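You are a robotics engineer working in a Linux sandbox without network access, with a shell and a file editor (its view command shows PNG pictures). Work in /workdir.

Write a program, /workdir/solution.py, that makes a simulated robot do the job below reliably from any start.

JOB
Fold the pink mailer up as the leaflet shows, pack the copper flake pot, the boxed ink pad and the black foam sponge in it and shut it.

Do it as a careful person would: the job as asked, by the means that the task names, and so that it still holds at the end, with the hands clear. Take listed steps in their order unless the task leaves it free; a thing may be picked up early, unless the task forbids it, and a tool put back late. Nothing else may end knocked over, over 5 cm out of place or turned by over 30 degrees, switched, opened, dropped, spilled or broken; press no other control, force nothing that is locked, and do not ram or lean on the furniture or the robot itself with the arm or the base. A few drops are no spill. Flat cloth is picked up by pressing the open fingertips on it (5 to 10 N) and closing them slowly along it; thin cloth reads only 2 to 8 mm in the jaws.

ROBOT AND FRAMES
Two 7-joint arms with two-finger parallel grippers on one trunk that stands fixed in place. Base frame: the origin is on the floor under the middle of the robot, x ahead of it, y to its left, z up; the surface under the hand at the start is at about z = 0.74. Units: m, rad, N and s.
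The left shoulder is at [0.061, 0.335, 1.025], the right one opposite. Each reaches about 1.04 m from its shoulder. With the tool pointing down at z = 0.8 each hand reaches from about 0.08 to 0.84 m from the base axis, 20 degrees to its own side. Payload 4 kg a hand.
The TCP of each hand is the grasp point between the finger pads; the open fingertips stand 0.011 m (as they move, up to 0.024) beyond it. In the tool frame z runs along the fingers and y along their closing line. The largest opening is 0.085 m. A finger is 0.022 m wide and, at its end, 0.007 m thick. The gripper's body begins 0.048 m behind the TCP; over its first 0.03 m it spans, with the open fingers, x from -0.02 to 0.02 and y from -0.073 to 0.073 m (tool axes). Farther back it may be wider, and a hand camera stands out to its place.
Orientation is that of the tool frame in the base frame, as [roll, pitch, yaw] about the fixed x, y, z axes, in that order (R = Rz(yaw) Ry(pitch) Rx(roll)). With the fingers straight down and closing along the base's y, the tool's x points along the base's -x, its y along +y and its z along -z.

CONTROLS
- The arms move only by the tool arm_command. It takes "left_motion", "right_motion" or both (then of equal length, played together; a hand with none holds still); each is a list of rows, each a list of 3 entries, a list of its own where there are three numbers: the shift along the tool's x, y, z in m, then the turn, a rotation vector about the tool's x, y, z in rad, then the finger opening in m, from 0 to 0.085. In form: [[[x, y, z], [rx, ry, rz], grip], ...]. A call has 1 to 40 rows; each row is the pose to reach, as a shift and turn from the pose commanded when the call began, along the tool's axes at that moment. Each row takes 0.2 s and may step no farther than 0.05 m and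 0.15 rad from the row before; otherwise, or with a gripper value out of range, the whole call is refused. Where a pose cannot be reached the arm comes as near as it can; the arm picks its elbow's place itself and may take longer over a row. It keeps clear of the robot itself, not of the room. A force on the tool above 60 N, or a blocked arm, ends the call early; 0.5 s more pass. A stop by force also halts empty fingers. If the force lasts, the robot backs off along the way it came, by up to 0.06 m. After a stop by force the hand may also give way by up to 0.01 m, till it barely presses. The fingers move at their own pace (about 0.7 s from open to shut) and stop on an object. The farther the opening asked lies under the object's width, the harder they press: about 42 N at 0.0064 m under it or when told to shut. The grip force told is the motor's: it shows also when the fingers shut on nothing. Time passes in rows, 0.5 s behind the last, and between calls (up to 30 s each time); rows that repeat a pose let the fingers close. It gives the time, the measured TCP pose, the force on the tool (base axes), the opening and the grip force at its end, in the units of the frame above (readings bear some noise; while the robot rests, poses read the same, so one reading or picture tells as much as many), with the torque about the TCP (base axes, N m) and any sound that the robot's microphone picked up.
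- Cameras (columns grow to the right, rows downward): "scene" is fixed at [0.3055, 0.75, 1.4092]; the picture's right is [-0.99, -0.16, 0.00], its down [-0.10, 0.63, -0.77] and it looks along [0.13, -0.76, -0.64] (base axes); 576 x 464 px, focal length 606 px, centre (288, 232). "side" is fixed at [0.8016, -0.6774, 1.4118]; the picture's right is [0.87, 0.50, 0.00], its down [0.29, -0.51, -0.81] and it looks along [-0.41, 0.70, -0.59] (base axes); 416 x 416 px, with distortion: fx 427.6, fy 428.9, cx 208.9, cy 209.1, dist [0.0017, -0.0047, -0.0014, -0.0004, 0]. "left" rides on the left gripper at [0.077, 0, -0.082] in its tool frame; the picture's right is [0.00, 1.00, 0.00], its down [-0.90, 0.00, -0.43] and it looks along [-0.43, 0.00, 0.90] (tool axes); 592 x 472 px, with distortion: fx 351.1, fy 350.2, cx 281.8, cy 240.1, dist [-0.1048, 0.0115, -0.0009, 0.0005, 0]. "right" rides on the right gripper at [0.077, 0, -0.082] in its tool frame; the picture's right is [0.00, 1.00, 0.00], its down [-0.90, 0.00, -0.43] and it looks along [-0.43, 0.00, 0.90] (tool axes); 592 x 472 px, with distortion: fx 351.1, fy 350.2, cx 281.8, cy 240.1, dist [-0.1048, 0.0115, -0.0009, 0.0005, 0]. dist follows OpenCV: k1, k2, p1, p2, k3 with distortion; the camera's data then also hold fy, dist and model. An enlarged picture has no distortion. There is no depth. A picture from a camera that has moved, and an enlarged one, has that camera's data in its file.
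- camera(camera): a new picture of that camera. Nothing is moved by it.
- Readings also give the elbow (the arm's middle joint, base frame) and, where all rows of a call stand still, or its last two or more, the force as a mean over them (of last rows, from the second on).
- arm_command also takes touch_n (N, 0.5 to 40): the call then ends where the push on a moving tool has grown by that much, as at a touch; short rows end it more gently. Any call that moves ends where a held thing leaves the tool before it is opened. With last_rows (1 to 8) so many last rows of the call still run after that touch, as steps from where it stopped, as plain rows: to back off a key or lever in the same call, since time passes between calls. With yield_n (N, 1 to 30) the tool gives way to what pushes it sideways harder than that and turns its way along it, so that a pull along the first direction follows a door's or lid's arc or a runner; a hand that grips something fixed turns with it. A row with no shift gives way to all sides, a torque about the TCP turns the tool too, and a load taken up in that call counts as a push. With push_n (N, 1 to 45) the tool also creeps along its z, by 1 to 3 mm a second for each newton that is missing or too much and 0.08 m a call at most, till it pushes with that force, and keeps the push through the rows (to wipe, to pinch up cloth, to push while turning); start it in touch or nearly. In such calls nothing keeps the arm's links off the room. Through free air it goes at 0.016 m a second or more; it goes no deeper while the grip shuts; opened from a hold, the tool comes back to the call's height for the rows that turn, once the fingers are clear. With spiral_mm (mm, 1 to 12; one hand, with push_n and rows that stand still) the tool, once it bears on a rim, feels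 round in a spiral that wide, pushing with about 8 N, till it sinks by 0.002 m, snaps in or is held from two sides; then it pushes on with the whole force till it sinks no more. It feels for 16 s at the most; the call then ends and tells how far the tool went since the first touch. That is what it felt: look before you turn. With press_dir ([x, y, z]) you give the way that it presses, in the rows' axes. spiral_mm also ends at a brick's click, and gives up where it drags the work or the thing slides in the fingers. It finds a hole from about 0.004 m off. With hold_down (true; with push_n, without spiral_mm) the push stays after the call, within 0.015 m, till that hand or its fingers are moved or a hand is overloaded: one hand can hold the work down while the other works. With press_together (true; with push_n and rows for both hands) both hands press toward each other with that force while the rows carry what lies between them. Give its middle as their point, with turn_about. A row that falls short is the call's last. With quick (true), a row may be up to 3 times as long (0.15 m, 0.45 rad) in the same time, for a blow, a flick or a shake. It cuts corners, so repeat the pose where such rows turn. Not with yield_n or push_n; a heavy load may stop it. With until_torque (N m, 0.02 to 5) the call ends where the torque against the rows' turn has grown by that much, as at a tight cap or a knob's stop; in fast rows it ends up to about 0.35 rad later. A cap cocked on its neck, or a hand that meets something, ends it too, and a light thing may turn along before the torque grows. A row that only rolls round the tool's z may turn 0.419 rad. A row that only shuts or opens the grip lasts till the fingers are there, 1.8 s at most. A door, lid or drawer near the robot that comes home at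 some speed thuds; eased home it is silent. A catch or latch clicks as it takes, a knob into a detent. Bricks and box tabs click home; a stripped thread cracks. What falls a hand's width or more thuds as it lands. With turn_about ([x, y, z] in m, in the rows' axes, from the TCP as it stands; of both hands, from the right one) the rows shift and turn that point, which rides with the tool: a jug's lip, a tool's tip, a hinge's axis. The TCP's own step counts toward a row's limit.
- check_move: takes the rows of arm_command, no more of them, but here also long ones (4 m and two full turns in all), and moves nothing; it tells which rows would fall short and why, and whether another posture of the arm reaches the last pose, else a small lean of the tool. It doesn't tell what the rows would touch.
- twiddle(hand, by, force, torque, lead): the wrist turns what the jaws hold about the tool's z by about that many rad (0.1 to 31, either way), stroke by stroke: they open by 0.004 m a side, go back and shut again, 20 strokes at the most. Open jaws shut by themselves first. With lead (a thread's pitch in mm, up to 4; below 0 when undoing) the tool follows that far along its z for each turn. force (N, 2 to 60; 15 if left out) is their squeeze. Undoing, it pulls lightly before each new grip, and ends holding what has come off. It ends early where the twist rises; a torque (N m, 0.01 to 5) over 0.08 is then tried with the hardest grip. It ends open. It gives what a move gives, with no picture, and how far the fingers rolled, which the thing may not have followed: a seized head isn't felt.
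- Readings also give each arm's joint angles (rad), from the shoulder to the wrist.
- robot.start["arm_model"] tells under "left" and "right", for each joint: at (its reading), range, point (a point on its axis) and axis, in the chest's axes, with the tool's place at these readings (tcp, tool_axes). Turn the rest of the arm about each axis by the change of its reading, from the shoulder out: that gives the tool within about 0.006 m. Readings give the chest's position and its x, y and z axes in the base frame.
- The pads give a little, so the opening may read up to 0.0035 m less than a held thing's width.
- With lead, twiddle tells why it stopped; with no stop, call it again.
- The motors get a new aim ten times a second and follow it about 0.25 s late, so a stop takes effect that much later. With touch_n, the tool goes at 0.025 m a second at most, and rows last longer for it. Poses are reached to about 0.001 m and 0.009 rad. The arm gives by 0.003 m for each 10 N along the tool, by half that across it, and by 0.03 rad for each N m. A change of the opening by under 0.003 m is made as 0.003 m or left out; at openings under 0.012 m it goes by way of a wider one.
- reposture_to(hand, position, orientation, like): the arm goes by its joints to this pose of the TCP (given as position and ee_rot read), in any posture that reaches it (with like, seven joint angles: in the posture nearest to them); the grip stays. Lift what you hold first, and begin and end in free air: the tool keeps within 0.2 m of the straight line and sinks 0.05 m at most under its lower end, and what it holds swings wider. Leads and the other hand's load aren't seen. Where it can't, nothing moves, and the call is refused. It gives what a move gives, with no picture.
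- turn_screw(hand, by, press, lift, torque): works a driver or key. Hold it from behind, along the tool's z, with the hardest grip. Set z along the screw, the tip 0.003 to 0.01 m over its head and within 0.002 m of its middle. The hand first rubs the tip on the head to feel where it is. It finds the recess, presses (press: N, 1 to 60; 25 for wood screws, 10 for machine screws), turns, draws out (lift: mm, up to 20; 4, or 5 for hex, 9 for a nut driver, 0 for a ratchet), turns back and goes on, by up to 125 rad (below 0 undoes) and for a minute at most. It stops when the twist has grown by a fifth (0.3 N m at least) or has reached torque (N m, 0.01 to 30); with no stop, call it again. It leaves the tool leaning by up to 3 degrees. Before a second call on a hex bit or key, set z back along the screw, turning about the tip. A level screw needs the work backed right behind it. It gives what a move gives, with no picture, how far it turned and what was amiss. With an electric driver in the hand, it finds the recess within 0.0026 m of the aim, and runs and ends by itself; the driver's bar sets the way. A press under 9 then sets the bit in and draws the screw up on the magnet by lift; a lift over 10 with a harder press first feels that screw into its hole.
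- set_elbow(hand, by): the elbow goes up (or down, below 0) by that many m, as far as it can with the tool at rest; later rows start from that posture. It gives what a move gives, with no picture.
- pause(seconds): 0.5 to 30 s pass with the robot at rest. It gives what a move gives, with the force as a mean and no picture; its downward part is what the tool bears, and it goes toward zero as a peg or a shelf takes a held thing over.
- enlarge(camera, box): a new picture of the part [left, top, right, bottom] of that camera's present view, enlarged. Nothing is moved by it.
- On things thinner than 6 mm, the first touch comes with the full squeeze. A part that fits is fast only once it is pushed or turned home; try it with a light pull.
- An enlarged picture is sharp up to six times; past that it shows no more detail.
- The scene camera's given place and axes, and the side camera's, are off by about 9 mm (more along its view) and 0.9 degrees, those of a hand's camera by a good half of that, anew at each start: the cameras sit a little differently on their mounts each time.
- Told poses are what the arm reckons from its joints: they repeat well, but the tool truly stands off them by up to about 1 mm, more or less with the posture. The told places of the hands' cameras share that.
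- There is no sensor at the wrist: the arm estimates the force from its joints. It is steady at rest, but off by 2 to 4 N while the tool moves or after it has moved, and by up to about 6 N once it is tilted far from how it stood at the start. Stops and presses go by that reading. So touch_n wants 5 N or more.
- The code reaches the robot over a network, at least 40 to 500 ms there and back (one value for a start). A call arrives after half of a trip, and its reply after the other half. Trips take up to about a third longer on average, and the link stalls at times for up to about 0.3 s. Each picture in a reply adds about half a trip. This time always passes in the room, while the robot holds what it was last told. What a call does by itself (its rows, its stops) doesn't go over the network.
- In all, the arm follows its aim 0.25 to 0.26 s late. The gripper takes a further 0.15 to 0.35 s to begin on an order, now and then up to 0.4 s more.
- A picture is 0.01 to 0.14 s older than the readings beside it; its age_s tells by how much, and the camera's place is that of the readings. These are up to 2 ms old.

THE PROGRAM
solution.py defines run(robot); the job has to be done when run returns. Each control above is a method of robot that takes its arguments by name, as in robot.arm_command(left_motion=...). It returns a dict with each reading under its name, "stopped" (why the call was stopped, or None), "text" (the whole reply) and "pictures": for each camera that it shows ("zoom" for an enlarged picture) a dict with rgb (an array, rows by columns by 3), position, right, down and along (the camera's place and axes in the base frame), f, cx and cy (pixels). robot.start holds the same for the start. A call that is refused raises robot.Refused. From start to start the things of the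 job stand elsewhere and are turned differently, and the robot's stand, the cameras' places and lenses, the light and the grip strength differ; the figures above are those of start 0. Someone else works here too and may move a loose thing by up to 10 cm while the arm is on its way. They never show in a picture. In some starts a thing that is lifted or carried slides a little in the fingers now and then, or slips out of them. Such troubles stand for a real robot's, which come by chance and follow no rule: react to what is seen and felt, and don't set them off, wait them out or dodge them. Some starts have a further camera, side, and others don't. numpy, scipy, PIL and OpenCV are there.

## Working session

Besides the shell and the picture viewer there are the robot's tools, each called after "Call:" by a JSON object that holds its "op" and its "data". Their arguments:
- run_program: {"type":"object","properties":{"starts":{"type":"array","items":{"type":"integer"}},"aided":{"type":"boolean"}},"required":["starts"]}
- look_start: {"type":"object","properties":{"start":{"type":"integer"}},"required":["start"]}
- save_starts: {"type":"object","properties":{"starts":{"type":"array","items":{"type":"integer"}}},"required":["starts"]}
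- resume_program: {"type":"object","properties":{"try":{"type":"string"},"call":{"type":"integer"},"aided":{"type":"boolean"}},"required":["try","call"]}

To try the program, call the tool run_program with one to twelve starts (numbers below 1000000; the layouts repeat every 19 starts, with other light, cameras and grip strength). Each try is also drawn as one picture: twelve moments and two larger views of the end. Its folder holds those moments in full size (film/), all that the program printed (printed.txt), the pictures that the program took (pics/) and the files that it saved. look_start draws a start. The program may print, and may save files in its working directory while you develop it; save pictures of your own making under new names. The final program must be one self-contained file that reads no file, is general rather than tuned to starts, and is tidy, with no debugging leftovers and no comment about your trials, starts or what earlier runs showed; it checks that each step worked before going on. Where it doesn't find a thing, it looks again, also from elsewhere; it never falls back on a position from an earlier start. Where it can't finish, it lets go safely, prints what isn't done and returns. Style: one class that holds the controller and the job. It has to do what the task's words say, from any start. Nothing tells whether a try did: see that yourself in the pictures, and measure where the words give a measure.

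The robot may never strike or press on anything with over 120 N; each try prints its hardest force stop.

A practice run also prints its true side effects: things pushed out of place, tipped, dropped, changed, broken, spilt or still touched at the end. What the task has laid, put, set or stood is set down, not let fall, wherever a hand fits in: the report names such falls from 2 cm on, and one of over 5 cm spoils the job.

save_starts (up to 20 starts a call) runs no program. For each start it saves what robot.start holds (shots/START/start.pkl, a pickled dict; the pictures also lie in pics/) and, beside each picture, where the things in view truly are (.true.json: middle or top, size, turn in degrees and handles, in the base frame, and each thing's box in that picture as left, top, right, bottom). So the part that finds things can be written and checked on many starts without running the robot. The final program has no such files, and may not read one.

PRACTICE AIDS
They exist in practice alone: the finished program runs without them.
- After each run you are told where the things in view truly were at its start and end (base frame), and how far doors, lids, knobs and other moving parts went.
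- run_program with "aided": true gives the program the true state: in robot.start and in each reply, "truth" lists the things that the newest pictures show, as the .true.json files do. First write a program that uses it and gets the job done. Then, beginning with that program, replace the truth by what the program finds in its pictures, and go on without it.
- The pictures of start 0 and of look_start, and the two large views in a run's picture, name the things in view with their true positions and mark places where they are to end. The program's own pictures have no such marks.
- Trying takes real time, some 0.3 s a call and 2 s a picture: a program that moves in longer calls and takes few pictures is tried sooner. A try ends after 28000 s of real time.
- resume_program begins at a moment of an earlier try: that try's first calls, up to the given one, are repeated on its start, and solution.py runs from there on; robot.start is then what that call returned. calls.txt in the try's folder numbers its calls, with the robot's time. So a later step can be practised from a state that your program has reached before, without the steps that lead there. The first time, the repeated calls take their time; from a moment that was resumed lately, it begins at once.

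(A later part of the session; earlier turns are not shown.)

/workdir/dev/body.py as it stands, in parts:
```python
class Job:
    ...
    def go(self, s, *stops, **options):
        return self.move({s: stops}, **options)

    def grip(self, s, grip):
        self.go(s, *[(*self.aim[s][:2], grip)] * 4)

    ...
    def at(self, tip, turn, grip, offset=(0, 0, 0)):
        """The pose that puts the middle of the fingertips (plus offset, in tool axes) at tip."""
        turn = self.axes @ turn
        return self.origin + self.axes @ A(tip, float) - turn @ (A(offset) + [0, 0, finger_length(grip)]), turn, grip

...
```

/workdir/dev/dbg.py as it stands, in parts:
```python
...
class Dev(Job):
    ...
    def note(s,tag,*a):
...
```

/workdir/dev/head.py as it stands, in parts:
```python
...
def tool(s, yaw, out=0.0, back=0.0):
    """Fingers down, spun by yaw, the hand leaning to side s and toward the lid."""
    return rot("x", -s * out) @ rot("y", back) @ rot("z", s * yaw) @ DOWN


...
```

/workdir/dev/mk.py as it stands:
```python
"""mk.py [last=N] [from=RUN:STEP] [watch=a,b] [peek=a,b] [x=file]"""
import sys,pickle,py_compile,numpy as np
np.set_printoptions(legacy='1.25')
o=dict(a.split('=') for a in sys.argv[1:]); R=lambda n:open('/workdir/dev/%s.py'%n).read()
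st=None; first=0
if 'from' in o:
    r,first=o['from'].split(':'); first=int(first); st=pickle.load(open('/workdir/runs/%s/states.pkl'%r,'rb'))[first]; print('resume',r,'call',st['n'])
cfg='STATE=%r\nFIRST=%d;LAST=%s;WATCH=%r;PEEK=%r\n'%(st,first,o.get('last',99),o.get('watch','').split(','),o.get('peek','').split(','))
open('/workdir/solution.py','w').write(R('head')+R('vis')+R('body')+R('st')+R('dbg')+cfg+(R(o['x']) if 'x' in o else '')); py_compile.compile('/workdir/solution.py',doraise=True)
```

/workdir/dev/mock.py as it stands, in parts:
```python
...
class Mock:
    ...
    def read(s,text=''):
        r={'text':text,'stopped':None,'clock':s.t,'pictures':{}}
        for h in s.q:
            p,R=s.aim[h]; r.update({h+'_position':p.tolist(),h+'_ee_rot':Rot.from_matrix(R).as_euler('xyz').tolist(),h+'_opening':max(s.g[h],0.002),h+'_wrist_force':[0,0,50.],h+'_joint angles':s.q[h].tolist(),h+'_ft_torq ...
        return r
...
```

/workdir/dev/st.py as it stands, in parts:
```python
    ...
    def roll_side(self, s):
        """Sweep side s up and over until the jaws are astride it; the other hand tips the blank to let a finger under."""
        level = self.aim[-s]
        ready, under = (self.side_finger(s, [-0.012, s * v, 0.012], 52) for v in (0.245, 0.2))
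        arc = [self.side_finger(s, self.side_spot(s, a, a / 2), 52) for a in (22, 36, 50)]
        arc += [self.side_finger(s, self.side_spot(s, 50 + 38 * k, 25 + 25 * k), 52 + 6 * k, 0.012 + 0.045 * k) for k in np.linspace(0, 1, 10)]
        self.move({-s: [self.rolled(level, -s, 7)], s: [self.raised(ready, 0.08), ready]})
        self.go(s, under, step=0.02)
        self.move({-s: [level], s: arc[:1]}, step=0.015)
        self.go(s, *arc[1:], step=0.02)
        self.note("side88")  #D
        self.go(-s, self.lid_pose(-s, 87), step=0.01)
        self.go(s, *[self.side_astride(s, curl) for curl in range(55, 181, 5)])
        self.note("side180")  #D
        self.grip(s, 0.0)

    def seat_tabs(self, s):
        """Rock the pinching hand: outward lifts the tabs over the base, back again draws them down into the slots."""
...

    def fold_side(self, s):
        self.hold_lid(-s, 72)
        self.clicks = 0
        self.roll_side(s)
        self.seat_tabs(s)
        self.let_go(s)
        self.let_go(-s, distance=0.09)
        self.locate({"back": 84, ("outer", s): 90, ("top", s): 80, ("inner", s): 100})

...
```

```bash
cd /workdir; ls runs | tail -20; ls runs/048_start8
```

```text
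034_start8
035_start8
036_start8
037_start8
038_start8
039_start8
040_start8
041_start8
042_start8
043_start8
044_start8
045_start8
046_start8
047_start0
047_start10
047_start14
047_start16
047_start3
047_start7
048_start8
calls.txt
film
film.png
pics
pics.pkl
printed.txt
sheet0.jpg
solution.py
states.pkl
```

View /workdir/runs/048_start8/sheet0.jpg

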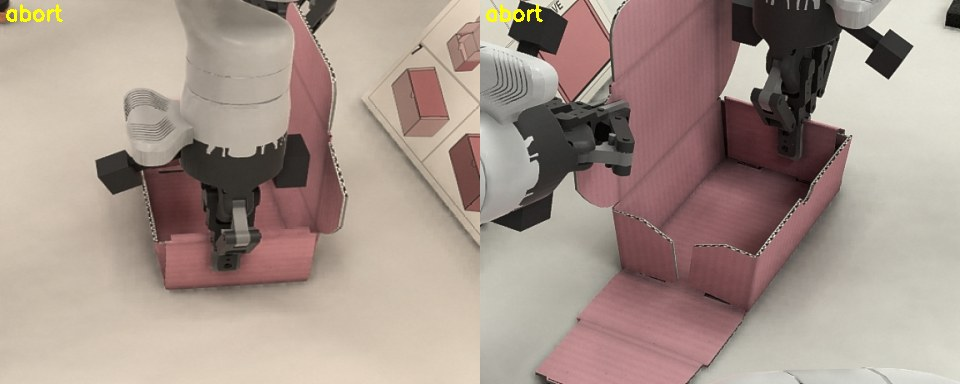

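```bash
cd /workdir && grep -n "def \(seat\|ratchet\|roll\|side\|fold_side\)" -A22 dev/st_046.py | sed -n 1,90p; cat runs/045_start8/printed.txt | cut -c1-200 | head -60
```

```text
68:    def rolled(self, pose, s, degrees, edge=0.145):
69-        """A pose carried round the blank's edge on side s, which lifts the other side."""
70-        turn = self.axes @ rot("x", -s * degrees) @ self.axes.T
71-        pivot = self.origin + self.axes @ [0, s * edge, 0]
72-        return pivot + turn @ (pose[0] - pivot), turn @ pose[1], pose[2]
73-
74-    def let_go(self, s, grip=0.04, distance=0.06):
75-        self.grip(s, grip)
76-        self.go(s, self.drawn_back(self.aim[s], distance))
77-
78-    def raise_back(self, s):
79-        """Side s folds the back wall up; the other hand holds the front wall at first."""
80-        def pose(fold, grip, gap=0.0, roll=0.0):
81-            return self.rolled((*self.astride(s, "back", (0.1, s * 0.082), {"back": fold}, 62, 0.0, gap)[:2], grip), -s, roll)
82-        level = self.aim[-s]
83-        ready = pose(0, 0.05, 0.08, 17)
84-        self.move({-s: [self.rolled(level, -s, 17)], s: [self.raised(ready, 0.1)]})
85-        self.go(s, ready, pose(0, 0.05, 0, 17))
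86-        self.grip(s, 0.0)
87-        for fold, roll in ((15, 17), (30, 11), (45, 5), (60, 0)):
88-            self.move({s: [pose(fold, 0.0, 0, roll)], -s: [self.rolled(level, -s, roll)]}, pace=0.07)
89-        self.let_go(-s); self.park(-s)
90-        self.go(s, pose(75, 0.0), pose(90, 0.0))
--
126:    def side_finger(self, s, point, lean, grip=0.0):
127-        """The pose with the inner fingertip at point and the hand leaning outward."""
128-        return self.at(point, tool(s, 0 if grip else 10, out=lean), grip, (0, -s * (grip / 2 + 0.003), 0))
129-
130-    @staticmethod
131:    def side_spot(s, outer, curl):
132-        """Where a fingertip bears on the inner wall as the side is rolled."""
133-        frame, shift = panel_frame(("inner", s), {("outer", s): outer, ("top", s): curl / 2, ("inner", s): curl / 2})
134-        return frame @ [-0.012, s * 0.2, -0.003] + shift
135-
136:    def side_astride(self, s, curl):
137-        point, lean = self.side_spot(s, 90, curl), np.interp(curl, [50, 90, 135, 180], [58, 36, 14, 0])
138-        return self.side_finger(s, point, lean, (0.098 - s * point[1]) / np.cos(np.radians(lean)) - 0.006)
139-
140-    def raise_side(self, s):
141-        """Sweep side s up and over until the jaws are astride it; the other hand tips the blank to let a finger under."""
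142-        level = self.aim[-s]
143-        ready, under = (self.side_finger(s, [-0.012, s * v, 0.012], 52) for v in (0.245, 0.2))
144-        arc = [self.side_finger(s, self.side_spot(s, a, a / 2), 52) for a in (22, 36, 50)]
145-        arc += [self.side_finger(s, self.side_spot(s, 50 + 38 * k, 25 + 25 * k), 52 + 6 * k, 0.012 + 0.045 * k) for k in np.linspace(0, 1, 10)]
146-        self.move({-s: [self.rolled(level, -s, 7)], s: [self.raised(ready, 0.08), ready]})
147-        self.go(s, under, step=0.02)
148-        self.move({-s: [level], s: arc[:1]}, step=0.015)
149-        self.go(s, *arc[1:], step=0.02); self.rep('88'); self.truth('88',set=False)
150-        self.go(-s, *[self.lid_pose(-s, a) for a in (87,)], step=0.01); self.rep('B'); self.truth('B',set=False)
151-
152-    def lock_side(self, s):
153-        for a,c in ((55,100),(105,165),(170,180)):
154-            self.go(s,*[self.side_astride(s,k) for k in range(a,c+1,5)]); self.rep(str(c)); self.truth(str(c),set=False)
155-        self.grip(s, 0.0); self.rep('shut'); self.truth('shut',set=False)
156-
157:    def seat_tabs(self, s):
158-        """Rock the pinching hand: outward lifts the tabs over the base, back again draws them down into the slots."""
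159-        def pose(lean, grip=0.0):
160-            return *self.at([-0.012, s * 0.0902, 0.03], tool(s, 0, out=lean), 0.0)[:2], grip
161-        for _ in range(4):
162-            self.go(s, pose(6), pace=0.04); self.rep('ride',s)
163-            self.go(s, pose(10, 0.022))
164-            self.grip(s, 0.0)
165-            self.go(s, pose(0), pace=0.04); self.rep('seat',s); self.truth('seat',set=False)
166-            if self.clicks >= 2:
167-                return True
168-        return False
169-
170-    def fold_tuck(self, s):
171-        def pose(fold):
172-            return self.behind("tuck", (0.272, s * 0.03), {"back": 87, "lid": 3.5, "tuck": fold}, tool(s, 90, out=15))
173-        self.go(s, self.raised(pose(-25), 0.06), pose(-25))
174-        self.go(s, *map(pose, np.linspace(-25, 118, 10)), step=0.02); self.rep('tuck',s); self.truth('tuck',set=False)
175-        self.go(s, pose(90), pose(60), self.raised(pose(45), 0.04), step=0.02)
176-
177-    def fold_wing(self, s, folds):
178-        """One finger leads the wing round while the other backs the lid, until the two are pinched flat."""
179-        lid, corner = panel_frame("lid", folds)
shut #2 t=358 l [-13.0 89.5 27.3] e[-0.9 -1.6 -3.0] F[0.9 -5.1 -0.9] g14.4
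  #4  B=86 F=84 Lbe=90 Lfe=90 Li=107 Lo=90 Lt=73 Rbe=90 Rt=76 lid=4 ([0.485, 0.003, 0.742], 0.0, 0)
   >> 5 heard: click, click
5 #5 t=360 l [-12.7 90.8 27.5] e[-0.5 -0.1 -2.9] F[-2.9 -3.7 0.4] g11.3
  #7  B=86 F=84 Lbe=90 Lfe=90 Li=100 Lo=90 Lt=81 Rbe=90 Rt=76 lid=5 ([0.485, 0.002, 0.742], 0.0, 0)
0 #8 t=363 l [-12.3 90.5 27.9] e[-0.2 0.3 -2.6] F[-0.7 -1.9 0.3] g9.6
  #10  B=86 F=86 Lbe=90 Lfe=90 Li=99 Lo=90 Lt=82 Rbe=90 Rt=76 lid=4 ([0.486, 0.002, 0.742], 0.0, 0)
-4 #11 t=366 l [-11.7 90.1 29.2] e[0.4 0.7 -1.2] F[-1.7 0.7 1.0] g10.1
  #13  B=87 F=87 Lbe=90 Lfe=90 Li=98 Lo=90 Lt=82 Rbe=90 Rt=76 lid=4 ([0.486, 0.001, 0.742], 0.0, 1)
  #17 rel B=87 F=87 Lbe=90 Lfe=90 Li=99 Lo=90 Lt=80 Rbe=90 Rt=76 lid=4 ([0.486, 0.001, 0.742], 0.0, 0)
shut #19 t=375 l [-13.0 89.6 28.2] e[-0.8 -1.6 -2.1] F[1.0 -3.8 3.3] g14.4
  #21  B=87 F=87 Lbe=90 Lfe=90 Li=99 Lo=90 Lt=81 Rbe=90 Rt=76 lid=4 ([0.485, 0.003, 0.742], 0.0, 0)
5 #22 t=378 l [-12.6 90.6 28.0] e[-0.3 -0.4 -2.4] F[1.3 -4.1 -0.5] g11.3
  #24  B=87 F=87 Lbe=90 Lfe=90 Li=99 Lo=90 Lt=81 Rbe=90 Rt=76 lid=4 ([0.486, 0.002, 0.742], 0.0, 0)
0 #25 t=380 l [-12.0 90.7 27.8] e[0.2 0.4 -2.7] F[0.6 -0.7 1.7] g9.6
  #27  B=87 F=87 Lbe=90 Lfe=90 Li=99 Lo=90 Lt=82 Rbe=90 Rt=76 lid=3 ([0.486, 0.002, 0.742], 0.0, 0)
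-4 #28 t=383 l [-12.0 90.3 29.2] e[0.1 0.8 -1.2] F[0.4 0.8 2.3] g10.1
  #30  B=87 F=87 Lbe=90 Lfe=90 Li=98 Lo=90 Lt=82 Rbe=90 Rt=76 lid=3 ([0.486, 0.002, 0.742], 0.0, 1)
  #34 rel B=87 F=87 Lbe=90 Lfe=90 Li=98 Lo=90 Lt=81 Rbe=90 Rt=76 lid=3 ([0.486, 0.001, 0.742], 0.0, 0)
  #37 rel B=87 F=88 Lbe=90 Lfe=90 Li=98 Lo=90 Lt=81 Rbe=90 Rt=76 lid=3 ([0.487, 0.001, 0.742], 0.0, 0)
```

```bash
cd /workdir && cat runs/046_start8/printed.txt | cut -c1-200 | head -50; cat runs/042_start8/printed.txt | cut -c1-200 | tail -32
```

```text
  #6 free B~=88 Lfe=90 Li=98 Lo=90 Lt=81 Rbe=90 Rfe=90 Ri=103 Ro=90 Rt=76 ([0.487, 0.001, 0.741], 0.0, 0)
up #9 t=414 l [59.0 72.7 145.0] e[-0.3 0.7 -0.0] F[1.2 -1.4 3.2] g2.9 r [-66.2 -361.6 257.0] e[0.8 -0.5 -0.6] F[-2.1 1.9 -0.8] g40.1
  #11 up B=88 F=88 Lbe=90 Lfe=90 Li=98 Lo=90 Lt=81 lid=3 ([0.488, 0.001, 0.742], 0.0, 0)
ride #14 t=423 r [-12.0 -91.0 28.4] e[0.1 0.2 -1.6] F[0.1 7.4 0.0] g10.8
seat #17 t=429 r [-11.0 -90.4 29.3] e[1.0 -0.3 -0.7] F[-1.3 2.6 0.7] g9.1
  #19 seat B~=89 F=88 Lt=81 Rbe=90 Rfe=90 Ri=109 Ro=90 Rt=71 lid=2 ([0.489, 0.001, 0.742], 0.0, 0)
ride #20 t=431 r [-11.8 -90.8 29.7] e[0.2 0.3 -0.3] F[-1.2 5.3 1.0] g10.8
seat #23 t=437 r [-11.1 -90.5 28.4] e[0.9 -0.3 -1.6] F[-1.4 2.5 -0.4] g9.6
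  #25 seat B~=89 F=88 Lt=81 Rbe=90 Rfe=90 Ri=103 Ro=90 Rt=77 lid=2 ([0.489, 0.001, 0.742], 0.0, 0)
ride #26 t=440 r [-11.8 -90.6 28.7] e[0.3 0.5 -1.3] F[-2.4 5.0 1.4] g10.8
   >> 29 heard: click, click
seat #29 t=445 r [-11.6 -90.5 28.9] e[0.4 -0.3 -1.1] F[-2.3 0.6 0.1] g9.6
  #31 seat B~=89 F=89 Lt=81 Rbe=90 Rfe=90 Ri=100 Ro=90 Rt=80 lid=2 ([0.489, 0.0, 0.742], 0.0, 0)
  #36 locked B=89 F=89 Lbe=90 Lfe=90 Li=98 Lo=90 Lt=81 lid=1 ([0.49, 0.001, 0.742], 0.0, 0)
tuck #38 t=462 r [19.5 -29.7 162.4] e[0.8 0.3 2.7] F[-0.5 0.2 4.0] g0.0
  #40 tuck B=90 Lbe=90 Lfe=90 Li=98 Lo=90 Lt=81 Lw=3 Rt=79 lid=3 tuck=120 ([0.483, 0.003, 0.745], -2.0, 3)
  #44 tuck B=90 F=89 Lbe=90 Lfe=90 Li=98 Lo=90 Lt=81 tuck=65 ([0.49, 0.002, 0.742], 0.0, 0)
w100 #46 t=478 l [56.6 73.4 145.0] e[0.5 2.4 -0.0] F[-1.1 1.5 3.6] g3.6 r [41.9 -79.5 126.6] e[0.6 -1.4 -1.1] F[2.3 -2.9 0.6] g40.1
  #48 w100 B~=90 Lbe=90 Li=98 Lt=81 Lw=4 Rbe=90 Ri=100 Ro=90 Rt=79 Rw=98 tuck=65 ([0.485, 0.007, 0.742], -3.0, 0)
w175 #50 t=484 l [57.9 73.6 144.9] e[1.6 2.6 -0.1] F[3.9 1.1 3.0] g3.1 r [56.8 -43.5 127.2] e[-0.5 -1.1 -0.7] F[-3.1 -4.1 2.8] g8.4
  #52 w175 B=90 Lbe=90 Lt=81 Rbe=90 Ri=100 Ro=90 Rt=79 Rw=172 tuck=65 ([0.492, 0.003, 0.742], 1.0, 0)
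  #60 free B~=91 Lbe=90 Lfe=90 Li=98 Lo=90 Lt=81 Rfe=90 Ri=100 Ro=90 Rt=79 Rw=99 ([0.491, 0.001, 0.741], 0.0, 0)
anchor #64 t=512 l [-72.0 359.8 257.2] e[-1.0 0.8 -0.4] F[1.1 -0.2 1.2] g40.1 r [-18.7 -98.3 63.9] e[1.3 0.6 7.1] F[-4.5 -0.4 16.0] g51.1
w100 #66 t=520 l [44.9 79.6 129.1] e[-0.2 1.6 0.3] F[1.6 3.4 2.0] g40.3 r [-18.5 -100.2 64.0] e[1.6 -1.3 7.2] F[-4.1 -3.4 16.6] g50.9
  #68 w100 Lbe=90 Li=98 Lt=81 Lw=99 Rbe=90 Rfe=90 Ri=100 Ro=90 Rt=79 Rw=99 lid=4 ([0.49, 0.002, 0.745], 1.0, 2)
w175 #70 t=527 l [60.5 44.1 128.3] e[-0.7 1.7 0.2] F[-1.3 2.0 3.6] g8.4 r [-18.0 -98.6 64.2] e[2.0 0.3 7.4] F[-3.1 -0.9 16.3] g50.9
  #72 w175 Lbe=90 Lt=81 Lw=172 Rbe=90 Rfe=90 Ri=100 Ro=90 Rt=79 Rw=99 lid=-3 tuck=65 ([0.492, 0.002, 0.743], 0.0, 1)
  #76 wings B=89 F=90 Lw=99 Rbe=90 Rfe=90 Ri=100 Ro=90 Rt=79 Rw=99 lid=-1 tuck=65 ([0.491, 0.002, 0.741], 0.0, 0)
lid #78 t=546 l [30.4 31.2 176.5] e[0.5 1.2 1.1] F[1.3 0.6 1.9] g35.5 r [-18.0 -98.1 64.2] e[2.0 0.7 7.4] F[-3.1 -0.1 15.1] g50.9
  #80 lid15 B=91 F=90 Lw=99 Rbe=90 Rfe=90 Ri=100 Ro=90 Rt=79 Rw=99 lid=9 tuck=69 ([0.491, 0.002, 0.741], 1.0, 0)
lid #81 t=550 l [-15.2 30.4 127.8] e[-0.3 0.5 1.0] F[0.4 -0.2 3.7] g46.3 r [-17.9 -98.1 64.2] e[2.1 0.7 7.4] F[-3.1 -0.2 16.0] g50.9
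  #83 lid42 F=90 Lt=81 Lw=99 Rbe=90 Rfe=90 Ri=100 Ro=90 Rt=79 Rw=99 lid=37 tuck=91 ([0.491, 0.002, 0.741], 1.0, 0)
lid #84 t=554 l [-23.0 30.5 97.3] e[-0.5 0.6 1.1] F[-0.3 -0.8 4.0] g43.9 r [-17.8 -98.2 64.0] e[2.2 0.6 7.2] F[-3.1 0.3 15.9] g50.9
  #86 lid60 F=90 Lt=81 Lw=99 Rbe=90 Rfe=90 Ri=100 Ro=90 Rt=79 Rw=99 lid=55 tuck=111 ([0.492, 0.002, 0.741], 1.0, 0)
   >> 87 stopped in row 4 (left hand): the held thing left the tool; the commanded pose is now the measured one
lid #87 t=557 l [-30.0 30.1 84.6] e[0.0 0.0 0.0] F[0.6 -1.0 2.4] g42.5 r [-18.0 -98.5 64.5] e[0.0 0.0 0.0] F[-1.9 -0.4 3.4] g49.9
  #89 lid75 F=90 Lt=81 Lw=99 Rbe=90 Rfe=90 Ri=100 Ro=90 Rt=79 Rw=99 lid=68 tuck=104 ([0.492, 0.002, 0.741], 1.0, 0)
home #90 t=561 l [-48.7 29.8 63.5] e[0.6 -0.2 -0.4] F[0.7 -2.5 3.8] g60.5 r [-17.8 -98.3 64.6] e[0.2 0.2 0.1] F[-1.3 0.9 3.0] g49.9
  #92 home F=89 Lt=81 Lw=99 Rbe=90 Rfe=90 Ri=100 Ro=90 Rt=79 Rw=99 lid=90 tuck=89 ([0.487, 0.003, 0.741], 2.0, 0)
  #95 off F=89 Lt=81 Lw=99 Rbe=90 Rfe=90 Ri=100 Ro=90 Rt=79 Rw=99 lid=90 tuck=89 ([0.487, 0.003, 0.741], 2.0, 0)
  #101 end Lbe=90 Lfe=90 Li=98 Lo=90 Lt=81 Lw=99 Rfe=90 Ri=100 Ro=90 Rt=79 Rw=99 ([0.487, 0.003, 0.741], 2.0, 0)
  #104 end Lbe=90 Lfe=90 Li=98 Lo=90 Lt=81 Lw=99 Rfe=90 Ri=100 Ro=90 Rt=79 Rw=99 ([0.487, 0.003, 0.741], 2.0, 0)
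  #5 alone B=46 F=85 Lbe=75 Rbe=80 Rfe=78 ([0.491, 0.0, 0.741], 0.0, 0)
lid #7 t=209 l [155.2 72.1 105.0] e[-0.1 0.1 -0.6] F[0.1 -0.4 1.3] g2.9 r [44.5 -164.1 83.4] e[0.2 0.0 -0.2] F[0.1 0.9 0.9] g0.0
  #9 lid B=46 Lbe=75 Rbe=80 Rfe=78 ([0.491, 0.0, 0.742], 0.0, 0)
up #10 t=213 l [101.2 72.1 137.9] e[0.3 0.0 -0.1] F[1.4 -0.7 0.6] g2.9 r [44.6 -164.0 83.3] e[0.2 0.1 -0.3] F[0.0 1.2 0.7] g0.0
left [-32.  76. -57.  78. -18.  55.  93.]
  #12 up B=70 Lbe=75 Rbe=80 Rfe=78 lid=2 ([0.489, 0.001, 0.742], 0.0, 0)
88 #16 t=225 l [100.7 72.9 137.6] e[-0.1 0.8 -0.4] F[0.2 0.0 2.6] g2.9 r [-11.8 -85.5 73.5] e[0.2 0.1 1.5] F[1.5 -0.4 2.3] g57.6
  #18 88 B~=71 F=80 Lbe=75 Lw=1 Rbe=95 Rfe=101 Ri=13 Ro=92 Rt=18 lid=1 ([0.489, 0.003, 0.741], -1.0, 0)
B #19 t=228 l [64.3 72.8 144.9] e[0.2 0.7 0.1] F[3.5 2.8 0.0] g2.9 r [-12.4 -86.0 72.6] e[-0.4 -0.5 0.6] F[0.4 -0.8 1.6] g57.6
  #21 B F=80 Lbe=75 Rbe=104 Rfe=100 Ri=12 Ro=92 Rt=20 lid=4 ([0.486, 0.002, 0.742], 0.0, 0)
75 #22 t=230 l [63.8 72.5 144.7] e[-0.1 0.4 -0.1] F[2.7 2.1 -0.4] g2.9 r [-11.8 -77.1 64.1] e[0.2 -0.6 1.0] F[-2.5 -2.8 1.4] g54.7
  #25 75 B=83 F=80 Lbe=75 Rbe=99 Rfe=96 Ri=12 Ro=91 Rt=51 lid=4 ([0.486, 0.002, 0.742], 0.0, 0)
100 #26 t=235 l [64.0 72.3 144.6] e[-0.0 0.2 -0.2] F[2.2 1.1 -0.4] g2.9 r [-11.7 -74.1 54.3] e[0.3 0.5 1.2] F[-0.2 0.8 2.7] g48.5
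  #28 100 B=83 F=81 Rbe=89 Rfe=93 Ri=14 Ro=89 Rt=78 lid=3 ([0.486, 0.001, 0.742], 0.0, 0)
135 #29 t=238 l [64.0 72.0 144.7] e[-0.0 -0.1 -0.1] F[2.0 0.5 -0.8] g2.9 r [-11.3 -77.8 41.7] e[0.8 0.2 2.1] F[-0.5 1.5 2.7] g34.8
  #32 135 B=83 F=82 Rbe=89 Rfe=89 Ri=48 Ro=88 Rt=83 lid=3 ([0.486, 0.001, 0.742], 0.0, 0)
165 #33 t=242 l [64.1 72.1 144.8] e[0.1 0.0 -0.0] F[2.0 -0.2 0.5] g2.9 r [-11.4 -84.9 31.6] e[0.6 0.5 1.3] F[-2.1 1.5 3.9] g18.5
  #35 165 B=83 F=83 Rbe=89 Rfe=89 Ri=81 Ro=89 Rt=84 lid=3 ([0.486, 0.0, 0.742], 0.0, 0)
   >> 36 stopped in row 3 (right hand): the held thing left the tool; the commanded pose is now the measured one
180 #36 t=246 l [63.9 71.4 144.7] e[0.0 0.0 0.0] F[1.4 -1.0 1.4] g2.9 r [-11.6 -90.0 29.5] e[0.0 0.0 0.0] F[-1.3 3.6 -0.1] g9.6
  #38 180 B=84 F=83 Rbe=90 Rfe=90 Ri=104 Ro=90 Rt=76 lid=3 ([0.487, 0.0, 0.742], 0.0, 0)
shut #39 t=249 l [64.0 71.7 144.7] e[0.1 0.3 0.0] F[1.8 -0.4 1.9] g2.9 r [-11.5 -89.7 29.6] e[0.1 0.2 0.1] F[-1.6 3.0 -0.6] g9.6
  #41 shut B=84 F=83 Rbe=90 Rfe=90 Ri=105 Ro=90 Rt=76 lid=3 ([0.487, 0.0, 0.742], 0.0, 0)
  #44 rel B=84 F=83 Rbe=90 Rfe=90 Ri=104 Ro=90 Rt=76 lid=3 ([0.487, 0.0, 0.742], 0.0, 0)
```

```bash
cd /workdir
python3 - <<'E'
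import re
p='dev/st.py'; t=open(p).read()
a=t.index('    def seat_tabs'); b=t.index('    def fold_side')
t=t[:a]+'''    def seat_tabs(self, s):
        """Pinch the wall flat near its foot, the hand pitched so that its palm can press the tabs down into their slots."""
        def pose(height, grip=0.0):
            return *self.at([0.02, s * 0.0902, height], tool(s, 0, back=-35), 0.0)[:2], grip

        for _ in range(3):
            self.go(s, pose(0.021, 0.015), step=0.01)
            self.note("deep", s)  #D
            self.grip(s, 0.0)
            self.note("deep", s)  #D
            for height in (0.015, 0.011, 0.007):
                if not self.clicks:
                    self.go(s, pose(height), step=0.003)
                    self.note("seat", s)  #D
            if self.clicks:
                self.go(s, pose(0.021, 0.02), step=0.01)
                return
        raise RuntimeError("the side wall's tabs did not click")

'''+t[b:]
t=t.replace('''        self.note("side180")  #D
        self.grip(s, 0.0)
''','''        self.note("side180")  #D
''')
open(p,'w').write(t)
E
python3 dev/mk.py from=048_start8:11 peek=side180,deep,wing,lid75,home watch=seat,set
```

```text
resume 048_start8 call 188
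```

Call:
{"op": "resume_program", "data": {"try": "048_start8", "call": 188, "aided": true}}

```text
start 8: the program ran to its end; ended at 547 s after 71 calls; force stops 0; side effects: order box lid is still touched; order box left dust is still touched; order box right side is still touched; order box right inner is still touched; picture: runs/049_start8/film.png
truly, at the start (base frame, m): pink mailer middle [0.376, 0.015, 0.741], turned -89.0 degrees; copper flake pot middle [0.301, 0.36, 0.756], turned 168.0 degrees; pink mailer inside top [0.38, 0.015, 0.743], turned -89.0 degrees; boxed ink pad middle [0.312, -0.302, 0.751], turned -135.0 degrees; black foam sponge middle [0.442, -0.252, 0.749]; pink mailer right inner wall middle [0.381, -0.179, 0.741], turned to 0.0 degrees (shut 90.0, open 0.0); pink mailer right back ear middle [0.466, -0.098, 0.741], turned to 0.0 degrees (shut 90.0, open 0.0); pink mailer right wall top middle [0.38, -0.145, 0.741], turned to 0.0 degrees (shut 90.0, open 0.0); pink mailer right lid wing middle [0.554, -0.086, 0.741], turned to 0.0 degrees (shut 90.0, open 0.0); pink mailer right outer wall middle [0.379, -0.11, 0.741], turned to -0.0 degrees (shut 90.0, open 0.0); pink mailer left back ear middle [0.46, 0.132, 0.741], turned to 0.0 degrees (shut 90.0, open 0.0); pink mailer left wall top middle [0.372, 0.175, 0.741], turned to 0.0 degrees (shut 90.0, open 0.0); pink mailer left outer wall middle [0.373, 0.14, 0.741], turned to -0.0 degrees (shut 90.0, open 0.0); pink mailer left inner wall middle [0.371, 0.209, 0.741], turned to 0.0 degrees (shut 90.0, open 0.0); pink mailer right front ear middle [0.292, -0.102, 0.741], turned to -0.0 degrees (shut 90.0, open 0.0); pink mailer left lid wing middle [0.548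, 0.125, 0.741], turned to 0.0 degrees (shut 90.0, open 0.0)
truly, at the end (base frame, m): pink mailer middle [0.494, -0.001, 0.742], turned -89.0 degrees; copper flake pot middle [0.3, 0.459, 0.756], turned 168.0 degrees; pink mailer inside top [0.498, -0.001, 0.743], turned -89.0 degrees; boxed ink pad middle [0.32, -0.4, 0.751], turned -135.0 degrees; black foam sponge middle [0.44, -0.441, 0.749]; pink mailer right inner wall middle [0.495, -0.088, 0.776], turned to 111.3 degrees (shut 90.0, open 0.0); pink mailer right outer wall middle [0.495, -0.094, 0.773], turned to 90.0 degrees (shut 90.0, open 0.0); pink mailer right wall top middle [0.495, -0.091, 0.806], turned to 68.7 degrees (shut 90.0, open 0.0); pink mailer right back ear middle [0.526, -0.09, 0.772], turned to 89.6 degrees (shut 90.0, open 0.0); pink mailer left lid wing middle [0.549, 0.105, 0.86], turned to -0.3 degrees (shut 90.0, open 0.0); pink mailer right front ear middle [0.459, -0.091, 0.775], turned to 89.6 degrees (shut 90.0, open 0.0); pink mailer right lid wing middle [0.551, -0.105, 0.86], turned to -0.6 degrees (shut 90.0, open 0.0); pink mailer lid middle [0.55, 0.0, 0.859], turned to 1.3 degrees (shut 90.0, open 0.0); pink mailer back wall middle [0.551, 0.0, 0.773], turned to 89.5 degrees (shut 90.0, open 0.0); pink mailer tuck flap middle [0.549, 0.0, 0.942], turned to 0.0 degrees (shut 90.0, open 0.0); pink mailer front wall middle [0.433, -0.001, 0.772], turned to 82.3 degrees (shut 90.0, open 0.0)
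truly, parts that move: pink mailer right inner wall turns from 90 (shut) to 0 (open) degrees: 0 at the start, 0 to 112.7 on the way, 111.3 at the end; pink mailer right back ear turns from 90 (shut) to 0 (open) degrees: 0 at the start, -0.5 to 172 on the way, 89.6 at the end; pink mailer right wall top turns from 90 (shut) to 0 (open) degrees: 0 at the start, 0 to 72.1 on the way, 68.7 at the end; pink mailer right lid wing turns from 90 (shut) to 0 (open) degrees: 0 at the start, -0.8 to 0 on the way, -0.6 at the end; pink mailer right outer wall turns from 90 (shut) to 0 (open) degrees: -0 at the start, -0 to 92.8 on the way, 90 at the end; pink mailer left back ear turns from 90 (shut) to 0 (open) degrees: 0 at the start, -1.4 to 172 on the way, 88.6 at the end; pink mailer left wall top turns from 90 (shut) to 0 (open) degrees: 0 at the start, 0 to 3.6 on the way, 1.7 at the end; pink mailer left outer wall turns from 90 (shut) to 0 (open) degrees: -0 at the start, -0 to 7.3 on the way, 4 at the end
11 fold_side[-1] #188 t=461
   side88 #196 l[99 73 139] e[0 1 0] F[1 1 4] g2.9 r[-12 -87 72] e[0 -1 0] F[0 -1 3] g57.6
   side180 #198 l[59 72 145] e[-0 0 0] F[1 -0 2] g2.9 r[-11 -88 32] e[1 2 4] F[-2 3 5] g13.2
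  #200 side180 B=85 F=82 Rbe=89 Rfe=90 Ri=103 Ro=90 Rt=71 lid=5 ('[-3 0 1]', 0, 0)
   deep #201 r[20 -90 21] e[0 -0 -0] F[-2 3 2] g14.9
  #203 deep B=87 F=82 Lw=-2 Rbe=90 Rfe=90 Ri=107 Ro=90 Rt=68 lid=4 ('[3 -2 1]', 2, 0)
   deep #204 r[20 -90 20] e[-0 -0 -1] F[-3 0 1] g9.6
  #206 deep B=88 F=82 Rbe=90 Rfe=90 Ri=111 Ro=90 Rt=69 lid=3 ('[4 -1 2]', 1, 0)
   seat #207 r[20 -90 20] e[-0 -0 5] F[-6 -1 11] g9.6
  #210 seat B=89 F=82 Rbe=90 Rfe=90 Ri=111 Ro=90 Rt=69 lid=2 ('[5 -1 2]', 1, 0)
   seat #211 r[20 -90 20] e[0 -0 9] F[-7 -3 17] g9.6
  #214 seat B=89 F=82 Rbe=90 Rfe=90 Ri=111 Ro=90 Rt=69 lid=2 ('[5 -1 2]', 1, 0)
   seat #215 r[20 -90 20] e[0 -0 13] F[-9 -4 25] g9.6
  #218 seat B=89 F=82 Rbe=90 Rfe=90 Ri=111 Ro=90 Rt=69 lid=2 ('[5 -1 2]', 1, 0)
   deep #219 r[20 -90 21] e[0 -0 -0] F[-2 2 0] g15.1
  #221 deep B=89 F=82 Rbe=90 Rfe=90 Ri=108 Ro=90 Rt=67 ('[4 -2 2]', 1, 0)
   deep #222 r[20 -90 21] e[-0 -0 -0] F[-4 1 0] g9.1
  #224 deep B=89 F=82 Rbe=90 Rfe=90 Ri=112 Ro=90 Rt=68 ('[4 -1 2]', 0, 0)
   seat #225 r[21 -90 20] e[0 -0 5] F[-5 -0 11] g9.1
  #228 seat B=89 F=82 Rbe=90 Rfe=90 Ri=112 Ro=90 Rt=68 lid=2 ('[4 -1 1]', 1, 0)
   seat #229 r[21 -90 20] e[0 -0 9] F[-6 -1 18] g9.1
  #232 seat B=89 F=82 Rbe=90 Rfe=90 Ri=112 Ro=90 Rt=68 ('[4 -1 1]', 1, 0)
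   seat #233 r[21 -90 20] e[0 -0 13] F[-8 -2 25] g9.1
  #236 seat B=90 F=82 Rbe=90 Rfe=90 Ri=112 Ro=90 Rt=68 ('[4 -1 2]', 1, 0)
   deep #237 r[20 -91 21] e[0 -1 -0] F[-2 1 1] g15.1
  #239 deep B=89 F=82 Rbe=90 Rfe=90 Ri=110 Ro=90 Rt=67 ('[4 -1 2]', 0, 0)
   deep #240 r[20 -91 20] e[-0 -1 -1] F[-2 1 1] g9.1
  #242 deep B=89 F=82 Rbe=90 Rfe=90 Ri=113 Ro=90 Rt=67 ('[4 -1 2]', 0, 0)
   seat #243 r[20 -90 20] e[0 -0 5] F[-6 -1 12] g9.1
  #246 seat B=89 F=82 Rbe=90 Rfe=90 Ri=113 Ro=90 Rt=67 ('[4 -1 1]', 0, 0)
   seat #247 r[20 -90 20] e[0 -0 9] F[-7 -1 19] g9.1
  #250 seat B=89 F=82 Rbe=90 Rfe=90 Ri=112 Ro=90 Rt=68 ('[4 -1 1]', 0, 0)
   seat #251 r[20 -90 20] e[-0 -0 13] F[-9 -2 26] g9.1
  #254 seat B=90 F=82 Rbe=90 Rfe=90 Ri=112 Ro=90 Rt=68 ('[4 -1 1]', 0, 0)
ABORT the side wall's tabs did not click
  #257 abort B=90 F=82 Rbe=90 Rfe=90 Ri=112 Ro=90 Rt=68 ('[4 -1 2]', 0, 0)
  #259 abort B=90 F=82 Rbe=90 Rfe=90 Ri=112 Ro=90 Rt=68 ('[4 -1 2]', 1, 0)
```

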